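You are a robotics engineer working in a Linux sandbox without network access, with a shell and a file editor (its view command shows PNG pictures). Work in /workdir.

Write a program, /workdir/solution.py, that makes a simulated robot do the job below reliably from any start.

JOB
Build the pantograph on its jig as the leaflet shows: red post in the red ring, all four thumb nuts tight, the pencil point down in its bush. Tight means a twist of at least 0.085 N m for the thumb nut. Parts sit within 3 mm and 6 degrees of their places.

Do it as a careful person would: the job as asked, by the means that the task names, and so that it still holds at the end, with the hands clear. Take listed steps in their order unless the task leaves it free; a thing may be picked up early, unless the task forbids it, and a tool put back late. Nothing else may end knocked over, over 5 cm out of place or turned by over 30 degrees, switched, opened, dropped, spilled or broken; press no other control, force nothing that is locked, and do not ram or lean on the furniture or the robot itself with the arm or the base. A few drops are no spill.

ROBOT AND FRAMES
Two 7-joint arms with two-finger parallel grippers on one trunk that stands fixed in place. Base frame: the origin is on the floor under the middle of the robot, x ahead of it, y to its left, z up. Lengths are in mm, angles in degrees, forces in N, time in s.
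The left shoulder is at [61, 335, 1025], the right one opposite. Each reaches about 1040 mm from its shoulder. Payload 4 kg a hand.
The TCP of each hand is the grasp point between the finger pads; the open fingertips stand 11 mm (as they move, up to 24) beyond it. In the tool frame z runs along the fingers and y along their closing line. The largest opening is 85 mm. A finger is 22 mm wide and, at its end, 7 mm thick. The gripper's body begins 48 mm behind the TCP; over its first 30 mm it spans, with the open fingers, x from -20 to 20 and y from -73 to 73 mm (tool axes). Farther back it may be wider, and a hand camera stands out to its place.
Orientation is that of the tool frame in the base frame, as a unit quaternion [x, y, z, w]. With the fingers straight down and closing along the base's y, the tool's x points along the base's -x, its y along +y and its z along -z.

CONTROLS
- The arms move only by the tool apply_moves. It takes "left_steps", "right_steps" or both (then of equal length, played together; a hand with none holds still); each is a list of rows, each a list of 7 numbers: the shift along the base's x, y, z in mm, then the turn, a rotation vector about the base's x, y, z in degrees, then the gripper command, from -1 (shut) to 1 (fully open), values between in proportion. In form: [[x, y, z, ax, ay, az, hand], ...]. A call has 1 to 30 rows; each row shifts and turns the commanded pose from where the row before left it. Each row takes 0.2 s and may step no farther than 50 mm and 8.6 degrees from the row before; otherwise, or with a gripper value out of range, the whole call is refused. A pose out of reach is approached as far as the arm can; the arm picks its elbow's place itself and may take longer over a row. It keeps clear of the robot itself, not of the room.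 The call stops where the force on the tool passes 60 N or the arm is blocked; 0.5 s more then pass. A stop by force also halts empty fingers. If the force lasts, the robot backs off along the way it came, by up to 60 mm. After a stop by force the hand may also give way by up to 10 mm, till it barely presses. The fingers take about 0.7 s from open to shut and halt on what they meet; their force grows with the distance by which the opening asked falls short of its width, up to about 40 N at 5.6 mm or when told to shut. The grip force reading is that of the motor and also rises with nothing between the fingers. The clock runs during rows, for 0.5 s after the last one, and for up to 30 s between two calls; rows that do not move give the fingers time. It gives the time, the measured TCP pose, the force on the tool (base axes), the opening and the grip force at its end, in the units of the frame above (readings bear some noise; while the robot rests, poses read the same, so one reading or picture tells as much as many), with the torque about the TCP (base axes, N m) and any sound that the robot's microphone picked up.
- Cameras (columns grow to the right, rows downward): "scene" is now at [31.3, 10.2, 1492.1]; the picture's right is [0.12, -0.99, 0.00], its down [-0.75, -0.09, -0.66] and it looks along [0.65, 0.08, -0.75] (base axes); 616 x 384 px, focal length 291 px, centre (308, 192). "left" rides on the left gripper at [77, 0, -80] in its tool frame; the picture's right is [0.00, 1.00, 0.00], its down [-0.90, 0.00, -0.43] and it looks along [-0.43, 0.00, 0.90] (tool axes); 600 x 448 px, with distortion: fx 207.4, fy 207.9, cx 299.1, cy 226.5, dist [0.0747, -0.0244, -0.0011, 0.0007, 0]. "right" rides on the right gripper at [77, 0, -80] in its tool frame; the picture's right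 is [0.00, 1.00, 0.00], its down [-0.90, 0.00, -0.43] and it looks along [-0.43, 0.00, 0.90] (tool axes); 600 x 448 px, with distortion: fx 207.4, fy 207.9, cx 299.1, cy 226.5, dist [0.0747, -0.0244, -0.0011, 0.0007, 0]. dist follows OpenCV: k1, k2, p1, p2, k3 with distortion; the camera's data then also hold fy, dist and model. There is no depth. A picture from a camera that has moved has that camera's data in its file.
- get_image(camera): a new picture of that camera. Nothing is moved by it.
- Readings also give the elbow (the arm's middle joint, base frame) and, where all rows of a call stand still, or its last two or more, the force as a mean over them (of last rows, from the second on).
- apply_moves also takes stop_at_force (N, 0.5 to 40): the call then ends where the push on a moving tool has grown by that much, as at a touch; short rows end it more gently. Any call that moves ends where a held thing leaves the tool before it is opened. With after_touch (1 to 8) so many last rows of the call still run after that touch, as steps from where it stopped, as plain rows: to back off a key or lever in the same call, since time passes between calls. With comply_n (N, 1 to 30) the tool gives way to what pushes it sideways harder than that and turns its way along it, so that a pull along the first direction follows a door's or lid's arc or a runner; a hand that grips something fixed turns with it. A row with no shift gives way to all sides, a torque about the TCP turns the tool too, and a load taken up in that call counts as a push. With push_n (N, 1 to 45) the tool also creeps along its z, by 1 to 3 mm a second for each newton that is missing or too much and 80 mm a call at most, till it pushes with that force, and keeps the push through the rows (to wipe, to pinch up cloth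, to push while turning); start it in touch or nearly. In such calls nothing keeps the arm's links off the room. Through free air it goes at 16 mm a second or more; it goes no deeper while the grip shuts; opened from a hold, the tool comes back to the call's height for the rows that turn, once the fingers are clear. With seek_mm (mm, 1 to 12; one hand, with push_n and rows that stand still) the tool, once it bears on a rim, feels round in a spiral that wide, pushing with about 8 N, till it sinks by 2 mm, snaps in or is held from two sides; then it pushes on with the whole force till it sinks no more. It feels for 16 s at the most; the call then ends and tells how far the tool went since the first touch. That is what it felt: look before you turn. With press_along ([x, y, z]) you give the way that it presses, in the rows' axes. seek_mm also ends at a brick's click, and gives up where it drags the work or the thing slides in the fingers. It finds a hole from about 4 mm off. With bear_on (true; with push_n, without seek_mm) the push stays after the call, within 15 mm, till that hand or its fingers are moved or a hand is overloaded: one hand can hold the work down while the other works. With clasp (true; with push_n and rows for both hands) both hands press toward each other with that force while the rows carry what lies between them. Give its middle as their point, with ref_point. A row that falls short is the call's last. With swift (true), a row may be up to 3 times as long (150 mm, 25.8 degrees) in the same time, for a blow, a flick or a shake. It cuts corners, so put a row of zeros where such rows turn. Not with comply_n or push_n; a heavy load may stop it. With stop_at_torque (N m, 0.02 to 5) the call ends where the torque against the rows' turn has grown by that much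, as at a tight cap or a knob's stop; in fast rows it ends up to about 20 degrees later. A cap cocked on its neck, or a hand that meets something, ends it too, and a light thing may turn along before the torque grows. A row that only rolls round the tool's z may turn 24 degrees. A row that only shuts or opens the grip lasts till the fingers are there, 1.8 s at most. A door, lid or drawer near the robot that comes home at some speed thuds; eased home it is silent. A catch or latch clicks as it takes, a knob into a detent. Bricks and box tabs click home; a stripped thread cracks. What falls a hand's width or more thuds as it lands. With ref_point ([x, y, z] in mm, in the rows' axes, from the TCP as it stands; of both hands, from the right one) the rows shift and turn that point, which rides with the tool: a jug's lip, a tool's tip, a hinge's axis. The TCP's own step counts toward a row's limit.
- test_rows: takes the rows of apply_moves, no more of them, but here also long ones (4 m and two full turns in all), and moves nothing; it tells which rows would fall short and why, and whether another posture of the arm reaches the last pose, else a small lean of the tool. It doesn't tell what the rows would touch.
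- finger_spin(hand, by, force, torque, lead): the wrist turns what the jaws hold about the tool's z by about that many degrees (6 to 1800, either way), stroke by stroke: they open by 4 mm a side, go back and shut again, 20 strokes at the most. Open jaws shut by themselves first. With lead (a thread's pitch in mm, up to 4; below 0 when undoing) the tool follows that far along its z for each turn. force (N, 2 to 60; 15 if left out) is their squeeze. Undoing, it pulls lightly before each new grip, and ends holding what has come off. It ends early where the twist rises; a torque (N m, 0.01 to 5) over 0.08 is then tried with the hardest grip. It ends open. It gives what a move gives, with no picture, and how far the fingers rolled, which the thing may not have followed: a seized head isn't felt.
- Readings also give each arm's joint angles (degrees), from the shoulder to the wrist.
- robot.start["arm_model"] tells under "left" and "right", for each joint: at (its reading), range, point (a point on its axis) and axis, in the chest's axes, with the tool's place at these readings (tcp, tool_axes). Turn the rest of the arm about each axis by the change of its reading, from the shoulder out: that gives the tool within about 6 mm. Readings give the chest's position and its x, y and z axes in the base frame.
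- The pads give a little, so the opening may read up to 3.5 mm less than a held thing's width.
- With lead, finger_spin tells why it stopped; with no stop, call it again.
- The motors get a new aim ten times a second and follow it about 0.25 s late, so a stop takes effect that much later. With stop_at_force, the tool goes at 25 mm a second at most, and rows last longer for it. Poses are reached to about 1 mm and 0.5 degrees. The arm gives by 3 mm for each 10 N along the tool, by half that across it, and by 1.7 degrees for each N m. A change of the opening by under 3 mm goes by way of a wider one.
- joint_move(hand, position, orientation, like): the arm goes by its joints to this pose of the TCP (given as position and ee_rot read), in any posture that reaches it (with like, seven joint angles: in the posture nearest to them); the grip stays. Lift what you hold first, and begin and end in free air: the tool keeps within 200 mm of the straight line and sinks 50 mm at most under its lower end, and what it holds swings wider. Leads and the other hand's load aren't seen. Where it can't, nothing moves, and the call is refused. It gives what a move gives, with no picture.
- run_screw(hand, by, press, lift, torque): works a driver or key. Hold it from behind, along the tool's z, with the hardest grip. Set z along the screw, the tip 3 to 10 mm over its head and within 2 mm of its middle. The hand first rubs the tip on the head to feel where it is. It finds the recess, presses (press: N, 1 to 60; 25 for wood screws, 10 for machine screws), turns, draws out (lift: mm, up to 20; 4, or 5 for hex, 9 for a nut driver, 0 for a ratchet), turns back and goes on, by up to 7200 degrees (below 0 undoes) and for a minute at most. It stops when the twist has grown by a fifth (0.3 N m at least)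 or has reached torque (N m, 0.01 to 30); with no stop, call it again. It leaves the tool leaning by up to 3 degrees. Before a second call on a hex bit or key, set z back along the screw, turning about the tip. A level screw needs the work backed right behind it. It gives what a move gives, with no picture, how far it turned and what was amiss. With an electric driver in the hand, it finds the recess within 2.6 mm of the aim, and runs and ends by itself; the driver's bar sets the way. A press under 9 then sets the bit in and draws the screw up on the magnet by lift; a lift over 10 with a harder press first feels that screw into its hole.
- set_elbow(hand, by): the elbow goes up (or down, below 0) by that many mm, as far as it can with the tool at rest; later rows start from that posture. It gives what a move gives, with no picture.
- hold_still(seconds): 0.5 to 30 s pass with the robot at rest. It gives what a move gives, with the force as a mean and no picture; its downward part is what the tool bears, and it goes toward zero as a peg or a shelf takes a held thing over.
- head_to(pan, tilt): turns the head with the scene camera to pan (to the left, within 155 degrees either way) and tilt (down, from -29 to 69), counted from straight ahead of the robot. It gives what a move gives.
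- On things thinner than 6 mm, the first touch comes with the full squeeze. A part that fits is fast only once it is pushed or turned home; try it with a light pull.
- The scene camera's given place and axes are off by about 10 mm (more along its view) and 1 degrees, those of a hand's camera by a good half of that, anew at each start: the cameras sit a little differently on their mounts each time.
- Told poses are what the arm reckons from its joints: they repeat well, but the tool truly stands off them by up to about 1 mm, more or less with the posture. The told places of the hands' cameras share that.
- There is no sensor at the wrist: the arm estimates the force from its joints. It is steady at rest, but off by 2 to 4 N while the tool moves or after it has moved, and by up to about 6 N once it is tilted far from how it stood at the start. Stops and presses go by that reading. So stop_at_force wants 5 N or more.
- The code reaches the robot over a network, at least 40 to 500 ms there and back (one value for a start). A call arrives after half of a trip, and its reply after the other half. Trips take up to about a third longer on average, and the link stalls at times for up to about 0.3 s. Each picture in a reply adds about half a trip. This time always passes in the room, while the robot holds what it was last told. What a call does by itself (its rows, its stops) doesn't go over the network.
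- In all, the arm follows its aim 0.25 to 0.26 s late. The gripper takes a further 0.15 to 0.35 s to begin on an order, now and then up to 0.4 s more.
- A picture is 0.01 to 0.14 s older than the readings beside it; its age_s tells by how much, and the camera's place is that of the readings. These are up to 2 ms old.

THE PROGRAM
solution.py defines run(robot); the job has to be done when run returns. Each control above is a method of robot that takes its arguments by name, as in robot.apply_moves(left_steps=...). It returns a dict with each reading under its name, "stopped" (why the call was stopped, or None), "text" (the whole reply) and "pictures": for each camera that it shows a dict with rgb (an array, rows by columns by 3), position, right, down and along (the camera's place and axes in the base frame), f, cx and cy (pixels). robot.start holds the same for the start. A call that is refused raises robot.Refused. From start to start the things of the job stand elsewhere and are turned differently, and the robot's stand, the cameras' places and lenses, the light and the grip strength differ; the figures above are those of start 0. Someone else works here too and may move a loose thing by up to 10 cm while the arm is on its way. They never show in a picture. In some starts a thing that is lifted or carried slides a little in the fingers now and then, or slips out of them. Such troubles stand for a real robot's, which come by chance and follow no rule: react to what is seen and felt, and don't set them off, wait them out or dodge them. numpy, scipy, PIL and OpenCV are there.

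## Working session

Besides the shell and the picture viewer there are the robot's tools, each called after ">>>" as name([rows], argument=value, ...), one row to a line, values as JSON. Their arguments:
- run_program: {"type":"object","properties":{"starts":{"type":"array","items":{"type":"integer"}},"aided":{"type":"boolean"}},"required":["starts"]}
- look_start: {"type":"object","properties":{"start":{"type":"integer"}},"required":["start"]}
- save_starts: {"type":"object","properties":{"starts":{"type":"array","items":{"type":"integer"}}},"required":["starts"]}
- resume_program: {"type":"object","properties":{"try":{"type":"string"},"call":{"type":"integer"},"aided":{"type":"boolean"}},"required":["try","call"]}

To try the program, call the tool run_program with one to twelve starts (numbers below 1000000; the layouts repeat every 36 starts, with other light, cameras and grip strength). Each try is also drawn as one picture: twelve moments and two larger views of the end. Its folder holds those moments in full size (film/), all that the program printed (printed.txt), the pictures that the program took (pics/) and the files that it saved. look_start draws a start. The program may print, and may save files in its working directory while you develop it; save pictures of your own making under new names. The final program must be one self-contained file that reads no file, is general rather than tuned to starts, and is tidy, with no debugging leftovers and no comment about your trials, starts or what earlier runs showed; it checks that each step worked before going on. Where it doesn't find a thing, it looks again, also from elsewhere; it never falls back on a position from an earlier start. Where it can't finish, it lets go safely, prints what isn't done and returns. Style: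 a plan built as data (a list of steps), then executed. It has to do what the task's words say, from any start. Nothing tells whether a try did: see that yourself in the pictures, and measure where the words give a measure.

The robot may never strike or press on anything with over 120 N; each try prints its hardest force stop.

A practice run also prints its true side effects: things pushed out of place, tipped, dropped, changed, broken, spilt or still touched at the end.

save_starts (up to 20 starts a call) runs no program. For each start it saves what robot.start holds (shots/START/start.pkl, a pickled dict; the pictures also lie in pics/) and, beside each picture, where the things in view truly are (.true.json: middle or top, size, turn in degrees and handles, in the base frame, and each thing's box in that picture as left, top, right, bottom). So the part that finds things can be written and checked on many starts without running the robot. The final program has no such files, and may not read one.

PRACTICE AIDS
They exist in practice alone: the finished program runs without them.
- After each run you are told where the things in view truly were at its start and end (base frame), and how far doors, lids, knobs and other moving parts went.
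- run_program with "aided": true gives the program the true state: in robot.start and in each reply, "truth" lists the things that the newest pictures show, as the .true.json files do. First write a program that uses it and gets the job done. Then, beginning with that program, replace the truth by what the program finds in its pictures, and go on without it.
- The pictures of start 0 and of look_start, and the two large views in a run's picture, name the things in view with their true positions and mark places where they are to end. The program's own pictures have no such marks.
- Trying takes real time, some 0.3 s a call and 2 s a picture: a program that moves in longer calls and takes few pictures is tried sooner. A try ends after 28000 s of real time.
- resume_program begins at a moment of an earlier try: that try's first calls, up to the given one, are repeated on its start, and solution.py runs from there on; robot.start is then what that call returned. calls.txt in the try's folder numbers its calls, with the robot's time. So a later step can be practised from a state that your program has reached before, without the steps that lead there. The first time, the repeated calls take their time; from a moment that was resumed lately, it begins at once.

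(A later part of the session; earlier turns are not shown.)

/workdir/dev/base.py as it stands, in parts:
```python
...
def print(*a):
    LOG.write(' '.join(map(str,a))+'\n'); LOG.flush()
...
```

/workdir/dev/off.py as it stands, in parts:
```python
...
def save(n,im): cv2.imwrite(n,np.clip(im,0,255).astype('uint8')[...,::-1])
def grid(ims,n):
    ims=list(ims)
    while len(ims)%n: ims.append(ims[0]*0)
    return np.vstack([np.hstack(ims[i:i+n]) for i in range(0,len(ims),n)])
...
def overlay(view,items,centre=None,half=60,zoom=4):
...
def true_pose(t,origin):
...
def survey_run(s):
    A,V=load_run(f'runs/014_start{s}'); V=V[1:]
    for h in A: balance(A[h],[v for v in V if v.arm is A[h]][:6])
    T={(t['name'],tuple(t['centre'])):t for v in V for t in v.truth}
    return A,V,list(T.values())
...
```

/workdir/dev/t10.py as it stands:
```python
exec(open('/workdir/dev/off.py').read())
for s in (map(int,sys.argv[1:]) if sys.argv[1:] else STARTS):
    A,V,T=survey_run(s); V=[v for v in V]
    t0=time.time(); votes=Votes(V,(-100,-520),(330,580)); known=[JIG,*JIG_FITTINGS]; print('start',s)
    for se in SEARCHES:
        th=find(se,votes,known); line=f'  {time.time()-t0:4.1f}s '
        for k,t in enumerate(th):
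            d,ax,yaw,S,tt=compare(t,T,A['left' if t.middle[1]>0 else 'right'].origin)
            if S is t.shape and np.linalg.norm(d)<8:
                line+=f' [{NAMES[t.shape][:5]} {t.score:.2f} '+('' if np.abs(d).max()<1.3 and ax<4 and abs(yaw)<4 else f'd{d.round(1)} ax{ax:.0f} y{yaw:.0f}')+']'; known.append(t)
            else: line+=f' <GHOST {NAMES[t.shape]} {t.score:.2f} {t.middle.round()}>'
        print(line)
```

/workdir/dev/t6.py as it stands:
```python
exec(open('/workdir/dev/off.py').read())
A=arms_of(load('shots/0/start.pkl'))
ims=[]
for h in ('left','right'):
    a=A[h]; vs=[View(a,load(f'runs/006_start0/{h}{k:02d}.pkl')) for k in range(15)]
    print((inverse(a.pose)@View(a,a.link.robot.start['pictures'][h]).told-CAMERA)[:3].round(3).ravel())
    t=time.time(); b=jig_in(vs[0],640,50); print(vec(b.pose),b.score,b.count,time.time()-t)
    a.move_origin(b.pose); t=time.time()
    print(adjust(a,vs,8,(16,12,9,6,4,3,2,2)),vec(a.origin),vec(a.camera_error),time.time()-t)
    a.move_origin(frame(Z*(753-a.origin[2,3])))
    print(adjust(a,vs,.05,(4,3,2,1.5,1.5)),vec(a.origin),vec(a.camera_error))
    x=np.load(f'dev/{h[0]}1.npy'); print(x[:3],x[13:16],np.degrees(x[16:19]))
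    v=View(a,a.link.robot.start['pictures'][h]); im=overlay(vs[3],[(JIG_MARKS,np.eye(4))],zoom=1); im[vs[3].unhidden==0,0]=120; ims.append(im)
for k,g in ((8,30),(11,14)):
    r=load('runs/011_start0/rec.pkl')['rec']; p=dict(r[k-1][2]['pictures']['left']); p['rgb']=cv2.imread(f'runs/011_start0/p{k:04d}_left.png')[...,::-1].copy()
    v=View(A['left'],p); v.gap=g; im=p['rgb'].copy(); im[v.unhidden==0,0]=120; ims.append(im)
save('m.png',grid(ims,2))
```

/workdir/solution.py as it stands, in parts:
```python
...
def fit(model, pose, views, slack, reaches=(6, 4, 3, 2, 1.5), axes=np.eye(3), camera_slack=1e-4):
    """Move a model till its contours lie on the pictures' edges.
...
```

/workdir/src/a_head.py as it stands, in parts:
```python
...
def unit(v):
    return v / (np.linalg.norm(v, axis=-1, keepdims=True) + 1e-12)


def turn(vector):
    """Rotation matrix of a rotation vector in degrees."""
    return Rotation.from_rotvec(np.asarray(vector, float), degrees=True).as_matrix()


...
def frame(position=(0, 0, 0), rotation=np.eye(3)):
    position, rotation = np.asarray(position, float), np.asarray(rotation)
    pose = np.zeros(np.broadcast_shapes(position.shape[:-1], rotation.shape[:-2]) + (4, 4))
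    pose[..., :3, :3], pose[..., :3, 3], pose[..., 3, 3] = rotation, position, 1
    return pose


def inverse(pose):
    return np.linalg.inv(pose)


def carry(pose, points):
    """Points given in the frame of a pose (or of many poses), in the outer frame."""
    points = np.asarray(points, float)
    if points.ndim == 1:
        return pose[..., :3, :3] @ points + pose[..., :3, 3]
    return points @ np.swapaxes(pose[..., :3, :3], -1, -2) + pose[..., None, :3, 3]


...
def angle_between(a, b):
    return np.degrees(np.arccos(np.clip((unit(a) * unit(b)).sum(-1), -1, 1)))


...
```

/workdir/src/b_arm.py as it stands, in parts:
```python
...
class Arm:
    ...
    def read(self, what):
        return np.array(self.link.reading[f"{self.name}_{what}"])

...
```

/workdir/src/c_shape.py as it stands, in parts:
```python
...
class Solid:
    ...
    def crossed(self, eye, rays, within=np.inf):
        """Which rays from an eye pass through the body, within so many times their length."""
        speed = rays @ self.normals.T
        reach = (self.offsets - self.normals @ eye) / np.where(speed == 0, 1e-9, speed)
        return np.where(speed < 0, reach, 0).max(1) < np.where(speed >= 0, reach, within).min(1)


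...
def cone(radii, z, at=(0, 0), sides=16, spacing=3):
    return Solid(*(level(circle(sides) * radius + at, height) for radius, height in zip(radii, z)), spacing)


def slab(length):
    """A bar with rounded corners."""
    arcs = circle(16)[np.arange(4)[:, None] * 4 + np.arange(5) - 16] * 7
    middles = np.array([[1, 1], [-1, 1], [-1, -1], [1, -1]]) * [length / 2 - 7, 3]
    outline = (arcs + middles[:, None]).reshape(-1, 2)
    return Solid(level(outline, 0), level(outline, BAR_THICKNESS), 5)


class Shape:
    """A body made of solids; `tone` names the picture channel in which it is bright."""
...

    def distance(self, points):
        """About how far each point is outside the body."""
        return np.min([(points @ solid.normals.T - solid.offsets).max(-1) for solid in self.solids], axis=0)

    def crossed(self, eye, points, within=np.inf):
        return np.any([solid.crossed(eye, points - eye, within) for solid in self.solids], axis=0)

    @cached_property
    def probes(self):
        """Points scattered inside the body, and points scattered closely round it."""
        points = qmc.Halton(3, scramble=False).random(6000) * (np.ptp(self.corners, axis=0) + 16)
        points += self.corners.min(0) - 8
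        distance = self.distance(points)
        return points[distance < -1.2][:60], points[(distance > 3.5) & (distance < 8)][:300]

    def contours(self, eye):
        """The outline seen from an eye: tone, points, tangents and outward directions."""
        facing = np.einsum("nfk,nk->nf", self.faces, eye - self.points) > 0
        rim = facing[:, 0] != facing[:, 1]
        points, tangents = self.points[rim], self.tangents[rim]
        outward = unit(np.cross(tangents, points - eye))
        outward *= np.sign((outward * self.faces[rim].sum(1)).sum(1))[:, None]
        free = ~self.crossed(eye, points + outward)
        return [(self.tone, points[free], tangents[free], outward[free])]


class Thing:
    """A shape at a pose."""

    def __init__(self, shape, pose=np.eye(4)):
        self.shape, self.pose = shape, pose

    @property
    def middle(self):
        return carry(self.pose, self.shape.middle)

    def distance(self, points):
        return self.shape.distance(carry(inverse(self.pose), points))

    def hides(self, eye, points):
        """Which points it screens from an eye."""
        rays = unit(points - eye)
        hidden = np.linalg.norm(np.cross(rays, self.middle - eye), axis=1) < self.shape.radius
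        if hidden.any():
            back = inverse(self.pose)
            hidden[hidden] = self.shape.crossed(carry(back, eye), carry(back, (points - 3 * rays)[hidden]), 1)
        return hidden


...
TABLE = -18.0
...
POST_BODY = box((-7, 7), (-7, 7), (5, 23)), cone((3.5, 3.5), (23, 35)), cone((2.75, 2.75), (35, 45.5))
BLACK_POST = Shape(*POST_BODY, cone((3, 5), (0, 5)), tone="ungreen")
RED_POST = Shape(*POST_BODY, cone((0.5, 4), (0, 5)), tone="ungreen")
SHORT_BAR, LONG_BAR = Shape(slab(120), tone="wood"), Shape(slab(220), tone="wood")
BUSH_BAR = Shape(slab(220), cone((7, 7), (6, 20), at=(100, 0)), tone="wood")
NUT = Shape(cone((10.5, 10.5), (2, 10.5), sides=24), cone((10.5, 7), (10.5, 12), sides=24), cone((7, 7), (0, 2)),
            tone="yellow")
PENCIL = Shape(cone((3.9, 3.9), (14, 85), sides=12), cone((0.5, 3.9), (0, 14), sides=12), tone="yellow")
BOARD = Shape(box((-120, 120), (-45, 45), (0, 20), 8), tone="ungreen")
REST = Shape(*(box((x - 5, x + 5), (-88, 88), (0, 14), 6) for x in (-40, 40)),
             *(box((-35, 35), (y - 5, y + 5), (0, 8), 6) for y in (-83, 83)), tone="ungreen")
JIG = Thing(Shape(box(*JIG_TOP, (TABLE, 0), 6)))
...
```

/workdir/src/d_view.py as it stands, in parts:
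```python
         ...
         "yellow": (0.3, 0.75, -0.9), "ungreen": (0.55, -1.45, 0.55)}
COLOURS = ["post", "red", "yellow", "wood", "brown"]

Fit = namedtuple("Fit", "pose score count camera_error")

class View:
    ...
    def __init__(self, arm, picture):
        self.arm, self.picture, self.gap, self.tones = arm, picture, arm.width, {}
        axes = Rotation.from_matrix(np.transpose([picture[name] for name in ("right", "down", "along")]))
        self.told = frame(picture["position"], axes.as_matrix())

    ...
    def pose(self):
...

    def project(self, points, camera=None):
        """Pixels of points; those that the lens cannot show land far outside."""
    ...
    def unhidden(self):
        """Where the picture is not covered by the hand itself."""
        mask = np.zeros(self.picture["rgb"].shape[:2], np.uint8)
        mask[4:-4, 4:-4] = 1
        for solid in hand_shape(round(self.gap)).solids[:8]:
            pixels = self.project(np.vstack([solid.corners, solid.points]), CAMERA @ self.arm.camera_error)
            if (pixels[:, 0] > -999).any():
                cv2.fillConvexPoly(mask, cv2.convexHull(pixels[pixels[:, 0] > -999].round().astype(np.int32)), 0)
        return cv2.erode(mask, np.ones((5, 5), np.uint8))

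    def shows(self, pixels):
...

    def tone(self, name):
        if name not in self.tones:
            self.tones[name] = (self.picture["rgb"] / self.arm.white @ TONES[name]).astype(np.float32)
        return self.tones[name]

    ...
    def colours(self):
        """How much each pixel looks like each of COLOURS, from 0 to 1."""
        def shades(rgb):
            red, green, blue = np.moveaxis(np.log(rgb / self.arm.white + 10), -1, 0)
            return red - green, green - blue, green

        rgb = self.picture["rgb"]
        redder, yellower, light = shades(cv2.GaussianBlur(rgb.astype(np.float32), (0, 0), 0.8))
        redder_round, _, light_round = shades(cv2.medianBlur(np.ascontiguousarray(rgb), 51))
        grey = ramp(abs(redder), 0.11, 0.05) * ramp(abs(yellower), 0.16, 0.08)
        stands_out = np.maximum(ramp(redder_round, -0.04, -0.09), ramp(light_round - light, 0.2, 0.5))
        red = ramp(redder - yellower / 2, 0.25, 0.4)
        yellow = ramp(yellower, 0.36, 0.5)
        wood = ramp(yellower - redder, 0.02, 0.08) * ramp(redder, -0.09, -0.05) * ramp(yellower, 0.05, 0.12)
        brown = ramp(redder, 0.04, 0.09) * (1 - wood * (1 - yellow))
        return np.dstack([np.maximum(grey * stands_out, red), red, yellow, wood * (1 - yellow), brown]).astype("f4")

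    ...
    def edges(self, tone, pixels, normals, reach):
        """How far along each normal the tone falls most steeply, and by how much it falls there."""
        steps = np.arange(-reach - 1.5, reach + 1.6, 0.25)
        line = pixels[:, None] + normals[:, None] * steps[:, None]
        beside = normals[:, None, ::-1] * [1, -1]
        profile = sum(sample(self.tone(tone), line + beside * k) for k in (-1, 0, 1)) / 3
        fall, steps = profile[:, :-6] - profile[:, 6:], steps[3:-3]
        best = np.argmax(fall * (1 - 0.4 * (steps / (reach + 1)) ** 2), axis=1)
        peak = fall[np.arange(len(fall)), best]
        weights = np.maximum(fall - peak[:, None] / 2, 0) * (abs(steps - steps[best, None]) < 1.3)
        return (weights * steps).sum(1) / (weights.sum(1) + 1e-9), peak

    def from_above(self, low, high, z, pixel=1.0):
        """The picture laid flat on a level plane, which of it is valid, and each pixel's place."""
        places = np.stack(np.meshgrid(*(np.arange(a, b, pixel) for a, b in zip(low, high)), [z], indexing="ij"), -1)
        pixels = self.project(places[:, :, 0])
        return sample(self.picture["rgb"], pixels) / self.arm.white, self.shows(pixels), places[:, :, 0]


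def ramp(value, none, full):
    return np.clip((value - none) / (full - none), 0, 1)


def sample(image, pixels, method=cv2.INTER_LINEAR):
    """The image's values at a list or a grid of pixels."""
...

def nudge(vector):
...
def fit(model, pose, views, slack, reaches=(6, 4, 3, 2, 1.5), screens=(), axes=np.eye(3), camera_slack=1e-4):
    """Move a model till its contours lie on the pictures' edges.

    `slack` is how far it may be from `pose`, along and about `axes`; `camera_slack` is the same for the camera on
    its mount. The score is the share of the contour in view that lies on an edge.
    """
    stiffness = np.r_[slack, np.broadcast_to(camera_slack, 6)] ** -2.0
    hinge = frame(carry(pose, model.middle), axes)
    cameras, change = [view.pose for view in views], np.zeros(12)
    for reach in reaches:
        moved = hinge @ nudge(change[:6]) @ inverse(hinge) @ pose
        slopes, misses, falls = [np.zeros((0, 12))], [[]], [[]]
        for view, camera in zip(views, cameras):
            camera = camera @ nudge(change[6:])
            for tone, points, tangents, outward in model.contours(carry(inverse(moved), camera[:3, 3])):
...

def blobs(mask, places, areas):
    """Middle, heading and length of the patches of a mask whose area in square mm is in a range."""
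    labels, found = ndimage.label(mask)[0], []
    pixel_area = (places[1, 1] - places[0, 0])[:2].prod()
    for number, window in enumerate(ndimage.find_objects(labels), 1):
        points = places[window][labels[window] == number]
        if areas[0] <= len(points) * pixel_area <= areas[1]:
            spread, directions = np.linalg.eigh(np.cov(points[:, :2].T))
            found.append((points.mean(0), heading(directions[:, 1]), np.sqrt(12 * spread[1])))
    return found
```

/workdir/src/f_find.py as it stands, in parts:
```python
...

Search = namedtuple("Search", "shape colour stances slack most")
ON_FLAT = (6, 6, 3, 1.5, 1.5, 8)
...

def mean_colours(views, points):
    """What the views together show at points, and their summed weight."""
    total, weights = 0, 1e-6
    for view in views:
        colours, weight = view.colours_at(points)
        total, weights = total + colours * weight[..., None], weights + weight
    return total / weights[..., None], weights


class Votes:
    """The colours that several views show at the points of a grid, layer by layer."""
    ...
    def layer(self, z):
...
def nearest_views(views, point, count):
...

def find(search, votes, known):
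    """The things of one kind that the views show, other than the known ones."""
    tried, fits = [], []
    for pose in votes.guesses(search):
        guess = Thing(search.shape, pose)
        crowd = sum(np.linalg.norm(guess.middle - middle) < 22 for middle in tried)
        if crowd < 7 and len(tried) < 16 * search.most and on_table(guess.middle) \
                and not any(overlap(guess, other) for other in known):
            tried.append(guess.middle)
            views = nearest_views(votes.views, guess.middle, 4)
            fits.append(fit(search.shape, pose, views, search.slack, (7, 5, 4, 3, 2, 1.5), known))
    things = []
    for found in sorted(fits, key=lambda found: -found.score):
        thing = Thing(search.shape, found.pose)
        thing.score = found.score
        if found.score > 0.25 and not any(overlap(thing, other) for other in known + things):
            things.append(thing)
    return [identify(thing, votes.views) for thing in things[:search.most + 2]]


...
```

```bash
cd /workdir && cat > dev/t11.py <<'E'
exec(open('/workdir/dev/off.py').read())
rows=[]
for s in (3,6):
    A,V,T=survey_run(s); votes=Votes(V,(-100,-520),(330,580))
    L=votes.layer(-8)[::-1,::-1]
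    rows.append(cv2.resize(np.dstack([np.maximum(L[...,1],L[...,4]*.4),L[...,0],L[...,3]])*255,None,fx=2,fy=2,interpolation=0))
top=np.hstack(rows); rows=[]
for s in (3,6):
    A,V,T=survey_run(s)
    for t in T:
        if 'post' not in t['name']: continue
        o=A['right' if t['centre'][1]<70 else 'left'].origin
        S,P=true_pose(t,o); th=Thing(S,P); vs=nearest_views(V,th.middle,4)
        f=fit(S,P,vs,ANY_WAY,(4,3,2,1.5),[JIG]); print(s,t['name'],t['tilt'],round(f.score,2),f.count,[round(fit(S,f.pose,[v],(.1,)*6,(1.5,),[JIG]).score,2) for v in vs],Thing(S,f.pose).middle-th.middle,angle_between(P[:3,2],f.pose[:3,2]))
        rows.append(np.hstack([overlay(v,[(S,f.pose)],th.middle,27,4) for v in vs]))
im=grid(rows,2); save('m.png',np.vstack([top[:,:im.shape[1]],im]))
E
python3 dev/t11.py
```

```text
3 black post 48 0.24 202 [np.float64(0.41), np.float64(0.17), np.float64(0.19), np.float64(0.24)] [ 1.29  0.12 -3.97] 19.659738378343423
3 black post 0 0.46 200 [np.float64(0.26), np.float64(0.44), np.float64(0.62), np.float64(0.48)] [ 1.63  0.25 -0.33] 2.686135197458971
3 black post 0 0.53 193 [np.float64(0.53), np.float64(0.51), np.float64(0.56), np.float64(0.54)] [ 1.05  0.04 -1.13] 2.2759965152593864
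3 red tracer post 90 0.52 253 [np.float64(0.47), np.float64(0.31), np.float64(0.7), np.float64(0.68)] [ 0.91 -0.92 -1.53] 4.159802227534542
6 black post 0 0.33 200 [np.float64(0.27), np.float64(0.36), np.float64(0.43), np.float64(0.26)] [-0.46 -0.5  -0.65] 3.491793434895206
6 black post 90 0.3 261 [np.float64(0.27), np.float64(0.32), np.float64(0.17), np.float64(0.45)] [ 1.13  0.2  -0.55] 0.8604460336278131
6 black post 0 0.39 197 [np.float64(0.43), np.float64(0.6), np.float64(0.32), np.float64(0.29)] [0.98 0.71 0.51] 3.5546624859926754
6 red tracer post 83 0.33 259 [np.float64(0.24), np.float64(0.32), np.float64(0.39), np.float64(0.39)] [0.15 1.71 0.73] 6.643804003273776
```

View /workdir/m.png

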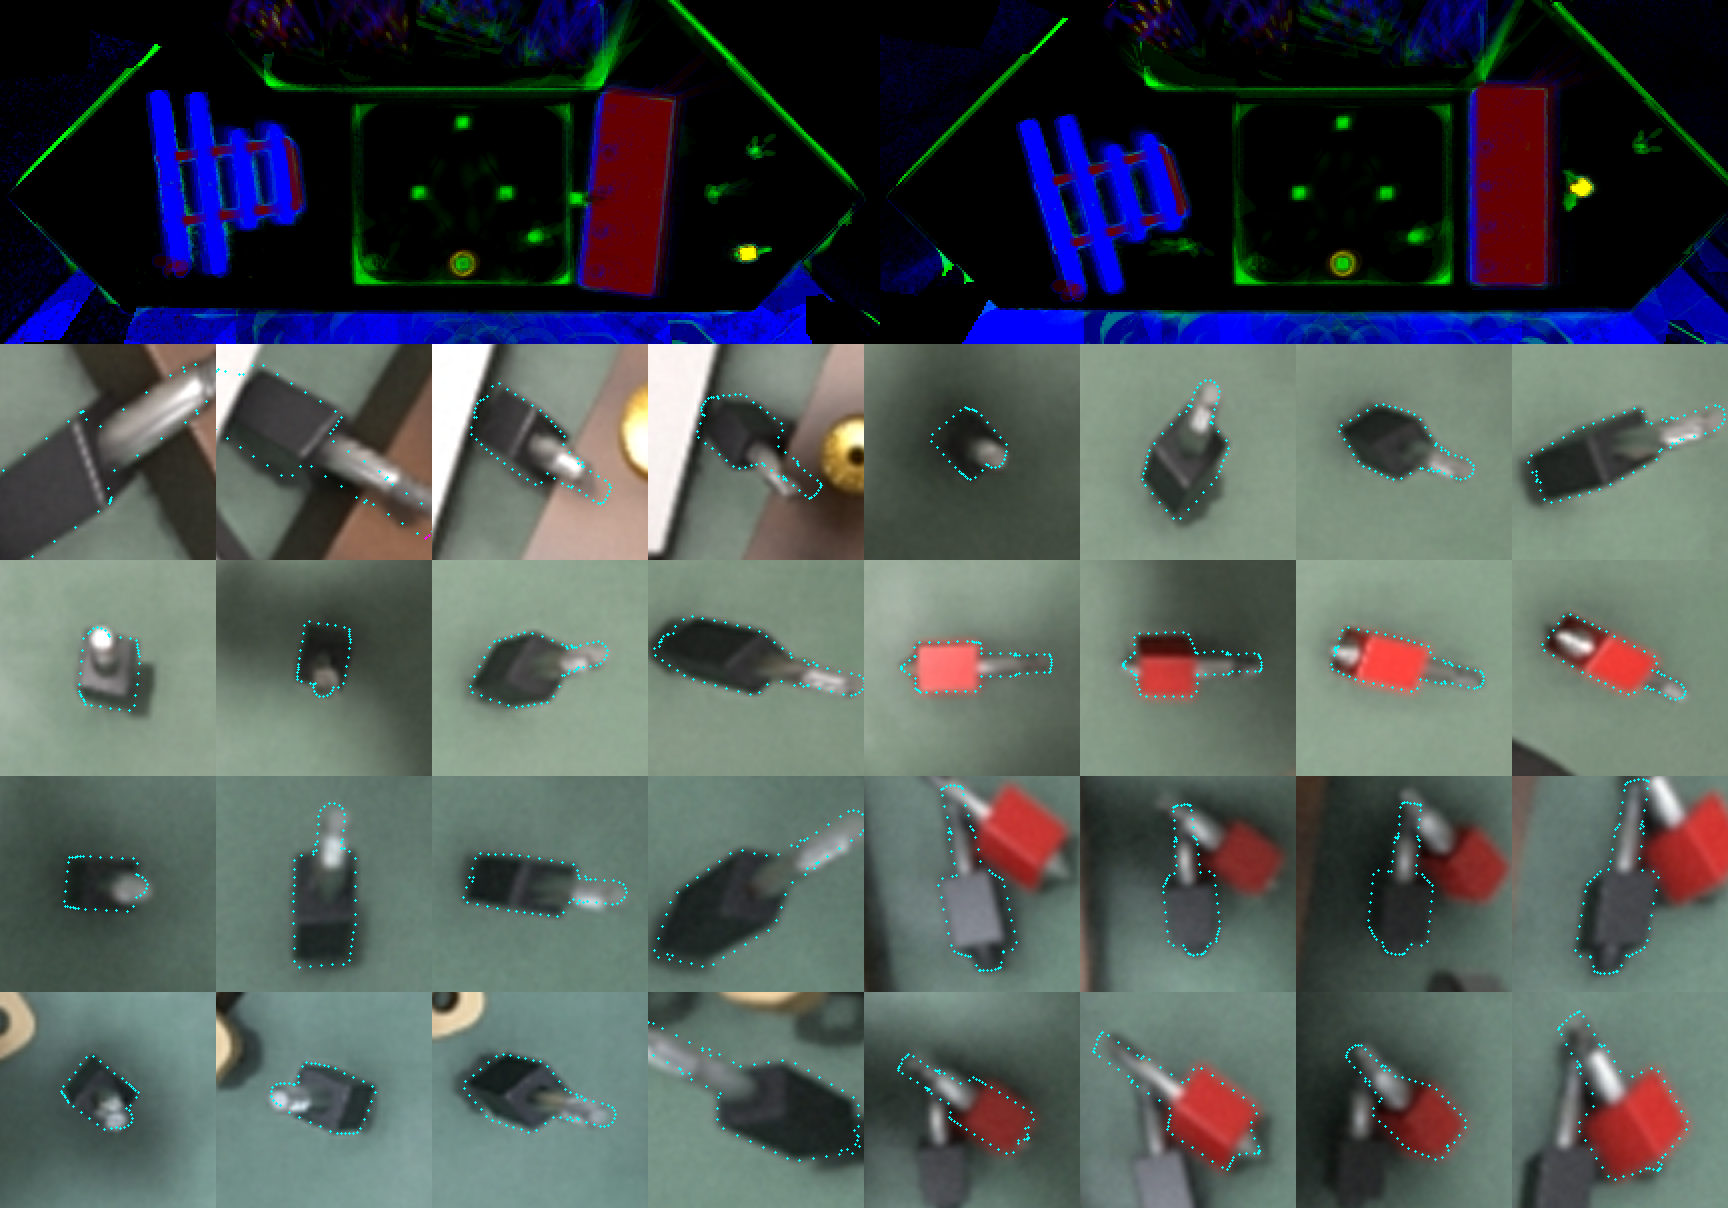

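```bash
cd /workdir && python3 - <<'E'
s=open('src/d_view.py').read()
s=s[:s.index('TONES =')]+'''LIGHT, DARK, UNGREEN = (0.4, 0.5, 0.1), (-0.3, -0.5, -0.2), (0.5, -1.2, 0.5)
TONES = {"light": [LIGHT], "dark": [DARK], "red": [(1, -1, 0)], "wood": [(1, -0.2, -0.7), (0.6, 0, 0)],
         "yellow": [(0.4, 0.7, -1.1), (0.25, 0.25, 0), (-0.25, -0.25, 0)], "brown": [(1.2, -1.3, 0)],
         "post": [DARK, UNGREEN, (0.2, 0.2, 0.2)]}
'''+s[s.index('COLOURS ='):]
s=s.replace('''        self.arm, self.picture, self.gap, self.tones = arm, picture, arm.width, {}
''','''        self.arm, self.picture, self.gap = arm, picture, arm.width
        self.rgb = np.ascontiguousarray(picture["rgb"])
''')
a=s.index('    def tone(self'); b=s.index('    @cached_property\n    def colours')
s=s[:a]+s[b:]
s=s.replace('''        rgb = self.picture["rgb"]
        redder, yellower, light = shades(cv2.GaussianBlur(rgb.astype(np.float32), (0, 0), 0.8))
        redder_round, _, light_round = shades(cv2.medianBlur(np.ascontiguousarray(rgb), 51))
        grey = ramp(abs(redder), 0.11, 0.05) * ramp(abs(yellower), 0.16, 0.08)
        stands_out = np.maximum(ramp(redder_round, -0.04, -0.09), ramp(light_round - light, 0.2, 0.5))
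''','''        redder, yellower, light = shades(cv2.GaussianBlur(self.rgb.astype(np.float32), (0, 0), 0.8))
        redder_round, _, light_round = shades(cv2.medianBlur(self.rgb, 51))
        grey = ramp(abs(redder), 0.11, 0.06) * ramp(abs(yellower), 0.16, 0.08) * ramp(redder_round, -0.08, -0.12)
        dark = ramp(light_round - light, 0.2, 0.45) * ramp(redder, 0.14, 0.07)
''')
s=s.replace('''        brown = ramp(redder, 0.04, 0.09) * (1 - wood * (1 - yellow))
        return np.dstack([np.maximum(grey * stands_out, red), red,''','''        brown = ramp(redder, 0.02, 0.08)
        return np.dstack([np.max([grey, dark, red], axis=0), red,''')
s=s.replace('''"""How far along each normal the tone falls most steeply, and by how much it falls there."""''','''"""How far along each normal one of the tones falls most steeply, and by how much it falls there."""''')
s=s.replace('''        profile = sum(sample(self.tone(tone), line + beside * k) for k in (-1, 0, 1)) / 3
        fall, steps = profile[:, :-6] - profile[:, 6:], steps[3:-3]
''','''        profile = sum(sample(self.rgb, line + beside * k) / 3 for k in (-1, 0, 1)) / self.arm.white
        fall, steps = ((profile[:, :-8] - profile[:, 8:]) @ np.transpose(TONES[tone])).max(-1), steps[4:-4]
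''').replace("steps = np.arange(-reach - 1.5, reach + 1.6, 0.25)","steps = np.arange(-reach - 2, reach + 2.1, 0.25)")
s=s.replace('self.picture["rgb"].shape','self.rgb.shape').replace('sample(self.picture["rgb"], pixels)','sample(self.rgb, pixels)')
a=s.index('    stiffness = np.r_'); b=s.index('def blobs')
s=s[:a]+'''    stiffness = np.r_[slack, np.broadcast_to(camera_slack, 6), BLOOM] ** -2.0
    hinge = frame(carry(pose, model.middle), axes)
    cameras, change = [view.pose for view in views], np.zeros(13)
    for reach in reaches:
        moved = hinge @ nudge(change[:6]) @ inverse(hinge) @ pose
        rows = np.vstack([np.zeros((0, 15))] + [
            matches for view, camera in zip(views, cameras)
            for matches in match(model, moved, view, camera @ nudge(change[6:12]), reach, screens, axes)])
        slopes, misses, trust = rows[:, :13], rows[:, 13] - change[12], ramp(rows[:, 14], 6, 18)
        spread, step = np.hypot(0.7, np.linalg.norm(slopes[:, :3], axis=1) / 2), np.zeros(13)
        for share in (0.6, 0.45, 0.35):
            scale = spread * reach * share
            weighted = slopes.T * trust / (scale ** 2 + (misses - slopes @ step) ** 2) / 4
            step = np.linalg.solve(weighted @ slopes + np.diag(stiffness), weighted @ misses - stiffness * change)
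        change += step
    score = (trust * np.exp(-((misses - slopes @ step) / spread) ** 2)).sum() / max(len(misses), 25)
    return Fit(hinge @ nudge(change[:6]) @ inverse(hinge) @ pose, score, len(misses), nudge(change[6:12]))


def match(model, pose, view, camera, reach, screens, axes):
    """For each contour point in view: how it answers to the unknowns of `fit`, its miss, and its edge's strength."""
    eye, middle = camera[:3, 3], carry(pose, model.middle)
    for tone, points, tangents, outward in model.contours(carry(inverse(pose), eye)):
        if not len(points):
            continue
        points, tangents, outward = carry(pose, points), tangents @ pose[:3, :3].T, outward @ pose[:3, :3].T
        pixels = view.project(points + np.vstack([0 * X, X, Y, Z])[:, None] / 10, camera)
        seen = view.shows(pixels[0]) & (pixels[..., 0].min(0) > 0)
        for screen in screens:
            seen &= ~screen.hides(eye, points)
        if seen.any():
            points, motion = points[seen], (pixels[1:] - pixels[0])[:, seen] * 10
            normals = unit(np.einsum("knp,nk->np", motion, tangents[seen])[:, ::-1] * [1, -1])
            normals *= np.sign(np.einsum("knp,nk,np->n", motion, outward[seen], normals))[:, None]
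            pull = np.einsum("knp,np->nk", motion, normals)
            yield np.column_stack([
                pull @ axes, np.radians(np.cross(points - middle, pull)) @ axes,
                -pull @ camera[:3, :3], -np.radians(np.cross(points - eye, pull)) @ camera[:3, :3],
                np.ones(len(pull)), *view.edges(tone, pixels[0, seen], normals, reach)])


'''+s[b:]
s=s.replace('''Fit = namedtuple''','''BLOOM = 0.3  # pixels by which blur may swell or shrink an outline

Fit = namedtuple''').replace('"brown"]\n\nBLOOM','"brown"]\nBLOOM')
open('src/d_view.py','w').write(s)

s=open('src/e_calib.py').read()
s=s.replace('''        for view in views:
            view.tones.clear()
''','')
open('src/e_calib.py','w').write(s)

s=open('src/c_shape.py').read()
s=s.replace('(0, 5)), tone="ungreen")','(0, 5)), tone="post")').replace('tone="ungreen"','tone="brown"')
s=s.replace('''        rim = facing[:, 0] != facing[:, 1]
''','''        rim = facing[:, 0] != facing[:, 1]
''')
s=s.replace('''class Thing:''','''class Bar(Shape):
    """A bar shows by the rim of its lit face; its sides are in shade."""

    def __init__(self, length, *bush):
        super().__init__(slab(length), *bush, tone="wood")
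        self.length = length

    def contours(self, eye):
        board = self.solids[0]
        rim = board.faces[:, 1, 2] * eye[2] > 0
        for bush in self.solids[1:]:
            rim &= ~bush.crossed(eye, board.points - eye)
        return [(self.tone, board.points[rim], board.tangents[rim], board.faces[rim, 0])]


class Thing:''')
s=s.replace('''Shape(slab(120), tone="wood"), Shape(slab(220), tone="wood")''','Bar(120), Bar(220)').replace('''Shape(slab(220), cone((7, 7), (6, 20), at=(100, 0)), tone="wood")''','Bar(220, cone((7, 7), (6, 20), at=(100, 0)))')
open('src/c_shape.py','w').write(s)

s=open('src/f_find.py').read()
a=s.index('Search = '); b=s.index('def mean_colours')
s=s[:a]+'''Search = namedtuple("Search", "shape colour stances most")
FLAT, FREE = (6, 6, 3, 0.02, 0.02, 10), (4, 4, 4, 8, 8, 8)
FLOORS = (TABLE, 0, 18)


def stances(tilts, period, step, supports, roll=0):
    """Ways in which a thing may rest: its orientation and the height of what bears it."""
    return [(turn(Z * yaw) @ turn(-X * tilt) @ turn(Z * roll), support)
            for tilt in tilts for yaw in range(0, period, step) for support in supports]


SEARCHES = [
    Search(BOARD, "brown", stances([0], 180, 4, [TABLE]), 1),
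    Search(LONG_BAR, "wood", stances([0], 180, 3, (TABLE, -4, 12)), 2),
    Search(SHORT_BAR, "wood", stances([0], 180, 5, (TABLE, -4, 12)), 2),
    Search(REST, "brown", stances([0], 180, 4, [TABLE]), 1),
    Search(NUT, "yellow", stances([0, 180], 1, 1, FLOORS) + stances([90], 360, 30, FLOORS), 4),
    Search(PENCIL, "yellow", stances([0], 1, 1, (TABLE + 5, 0)) + stances([90], 360, 6, FLOORS), 1),
    Search(BLACK_POST, "post", stances([0], 90, 30, FLOORS) + stances([90], 360, 20, FLOORS)
           + stances([52], 360, 20, [TABLE]) + stances([80], 360, 20, [TABLE], roll=45), 4),
]


'''+s[b:]
s=s.replace('''            fits.append(fit(search.shape, pose, views, search.slack, (7, 5, 4, 3, 2, 1.5), known))
''','''            fits.append(settle(search.shape, pose, views, known))
''')
s=s.replace('''def find(search''','''def settle(shape, pose, views, screens, reaches=(7, 5, 4, 3, 2, 1.5)):
    """Fit a thing without tilting it, unless a tilt agrees clearly better with the pictures."""
    flat = fit(shape, pose, views, FLAT, reaches, screens)
    if flat.score < 0.2:
        return flat
    free = fit(shape, flat.pose, views, FREE, (4, 3, 2, 2, 1.5), screens)
    return free._replace(score=free.score - 0.06) if free.score > flat.score + 0.06 else flat


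def find(search''')
open('src/f_find.py','w').write(s)
E
python3 dev/t6.py | grep '^0\.'; python3 dev/t10.py 3 6 28 9
```

```text
0.9183607008249339 [599.93  70.88 753.     0.     0.     0.03] [-4.78  2.06  2.09 -0.63 -0.21 -0.66] 0.20184779167175293
0.9186424156248916 [599.93  70.88 753.     0.     0.     0.03] [-4.78  2.06  2.09 -0.63 -0.21 -0.66]
0.9206784051344747 [599.63  71.63 752.62   0.     0.     0.02] [-3.67 -0.12  3.05  0.19 -0.14  0.28] 0.19498372077941895
0.9182497670895448 [599.61  71.6  752.97   0.     0.     0.03] [-3.66  0.05  2.77  0.2  -0.15  0.27]
start 3
   3.1s  [BOARD 0.80 ]
   7.0s  [BUSH_ 0.92 ] [LONG_ 0.91 ]
   9.7s  <GHOST SHORT_BAR 0.95 [123. 368.  -9.]> [SHORT 0.84 ] [SHORT 0.82 ]
  11.1s  [REST 0.46 d[-1.3  3.6 -0.4] ax1 y0]
  15.8s  [NUT 0.79 d[0.4 0.3 1.6] ax0 y0] [NUT 0.79 d[1.  0.3 1.4] ax0 y0] [NUT 0.78 ] [NUT 0.77 ] <GHOST NUT 0.47 [ -1. 352. -13.]> <GHOST NUT 0.37 [ 189. -222.   26.]>
  18.9s  [PENCI 0.87 d[0.7 0.1 2.4] ax3 y0] <GHOST PENCIL 0.32 [ 204. -239.    6.]> <GHOST PENCIL 0.31 [ 197. -231.   23.]>
  22.8s  [BLACK 0.60 d[1.4 0.5 0.3] ax2 y1] [BLACK 0.54 ] [RED_P 0.53 ] [BLACK 0.31 d[-1.4  0.9 -6.7] ax37 y31] <GHOST RED_POST 0.29 [  10. -345.    4.]>
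start 6
   3.4s  [BOARD 0.71 ]
   8.3s  [LONG_ 0.94 d[1.4 1.1 0.6] ax0 y1] [BUSH_ 0.92 ]
  11.1s  <GHOST SHORT_BAR 0.96 [ 84. 366.  -9.]> [SHORT 0.94 d[1.6 1.  0.2] ax0 y1] [SHORT 0.93 ] <GHOST SHORT_BAR 0.39 [-53. 384.  15.]>
  12.7s  [REST 0.52 d[-0.2  3.6  0.7] ax0 y0]
  17.9s  [NUT 0.83 d[ 0.1 -0.   1.6] ax0 y0] [NUT 0.81 d[ 0.2 -0.2  1.3] ax0 y0] [NUT 0.80 d[ 0.  -0.2  1.7] ax0 y0] [NUT 0.79 d[-0.  -0.1  1.6] ax0 y0] <GHOST NUT 0.32 [ 201. -211.    9.]> <GHOST NUT 0.32 [-16. 333.  27.]>
  20.9s  [PENCI 0.85 d[-0.4  0.   1.8] ax3 y0] <GHOST PENCIL 0.34 [ 209. -232.    9.]> <GHOST PENCIL 0.29 [ 201. -219.   22.]>
  24.9s  [BLACK 0.58 ] [RED_P 0.50 d[-0.2  0.4  0.2] ax8 y33] <GHOST BLACK_POST 0.35 [-14. 486.   7.]> <GHOST BLACK_POST 0.33 [ -8. 474.  25.]> <GHOST BLACK_POST 0.30 [  2. 333.  -8.]> <GHOST BLACK_POST 0.27 [ 29. 197.  -9.]>
start 28
   3.7s  [BOARD 0.79 ]
   8.1s  [BUSH_ 0.93 d[-0.2  1.6 -0.5] ax0 y1] [LONG_ 0.89 ] <GHOST BUSH_BAR 0.25 [135. 386.  20.]>
  11.4s  [SHORT 0.86 ] [SHORT 0.83 ] <GHOST SHORT_BAR 0.32 [102. 417.  15.]>
  13.1s  [REST 0.47 d[ 1.  -1.7 -1.3] ax0 y0]
  17.6s  [NUT 0.83 d[0.4 0.8 1.4] ax0 y0] [NUT 0.82 d[0.6 0.7 1.6] ax0 y0] [NUT 0.82 d[0.4 0.5 1.6] ax0 y0] [NUT 0.81 d[0.4 0.7 1.5] ax0 y0] <GHOST NUT 0.49 [ 60. 463.   6.]> <GHOST NUT 0.37 [ 200. -212.   10.]>
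  20.7s  [PENCI 0.83 d[0.2 0.8 2. ] ax3 y0] <GHOST PENCIL 0.33 [ 219. -232.    6.]> [PENCI 0.26 d[ 2.5 -3.1 -5.4] ax90 y0]
  25.1s  [BLACK 0.67 ] [BLACK 0.54 d[-0.1 -0.3 -0.5] ax96 y-26] [RED_P 0.53 ] <GHOST BLACK_POST 0.29 [227. 228.  -8.]> <GHOST BLACK_POST 0.28 [ 150. -293.   22.]>
start 9
   3.0s  [BOARD 0.71 ] <GHOST BOARD 0.25 [100. 309.  -8.]>
   8.0s  [LONG_ 0.96 ] [BUSH_ 0.93 ]
  11.2s  [SHORT 0.95 ] [SHORT 0.94 ] <GHOST SHORT_BAR 0.91 [ 68. 356.  -8.]>
  12.6s  [REST 0.48 d[0.8 2.5 0.3] ax0 y0]
  18.3s  [NUT 0.80 d[0.5 1.4 0.6] ax0 y0] [NUT 0.79 d[0.7 1.6 0.6] ax0 y0] [NUT 0.79 ] [NUT 0.76 ] <GHOST NUT 0.44 [ 10. 374. -12.]> <GHOST NUT 0.35 [ 200. -213.   26.]>
  22.4s  [PENCI 0.81 ] <GHOST PENCIL 0.35 [ 219. -233.    8.]> <GHOST PENCIL 0.29 [ 206. -221.   24.]>
  28.1s  [RED_P 0.51 d[ 0.1  0.7 -2.8] ax70 y2] [BLACK 0.47 d[-0.9  0.9 -2.7] ax0 y-4] <GHOST BLACK_POST 0.29 [228. 228.  -8.]>
```

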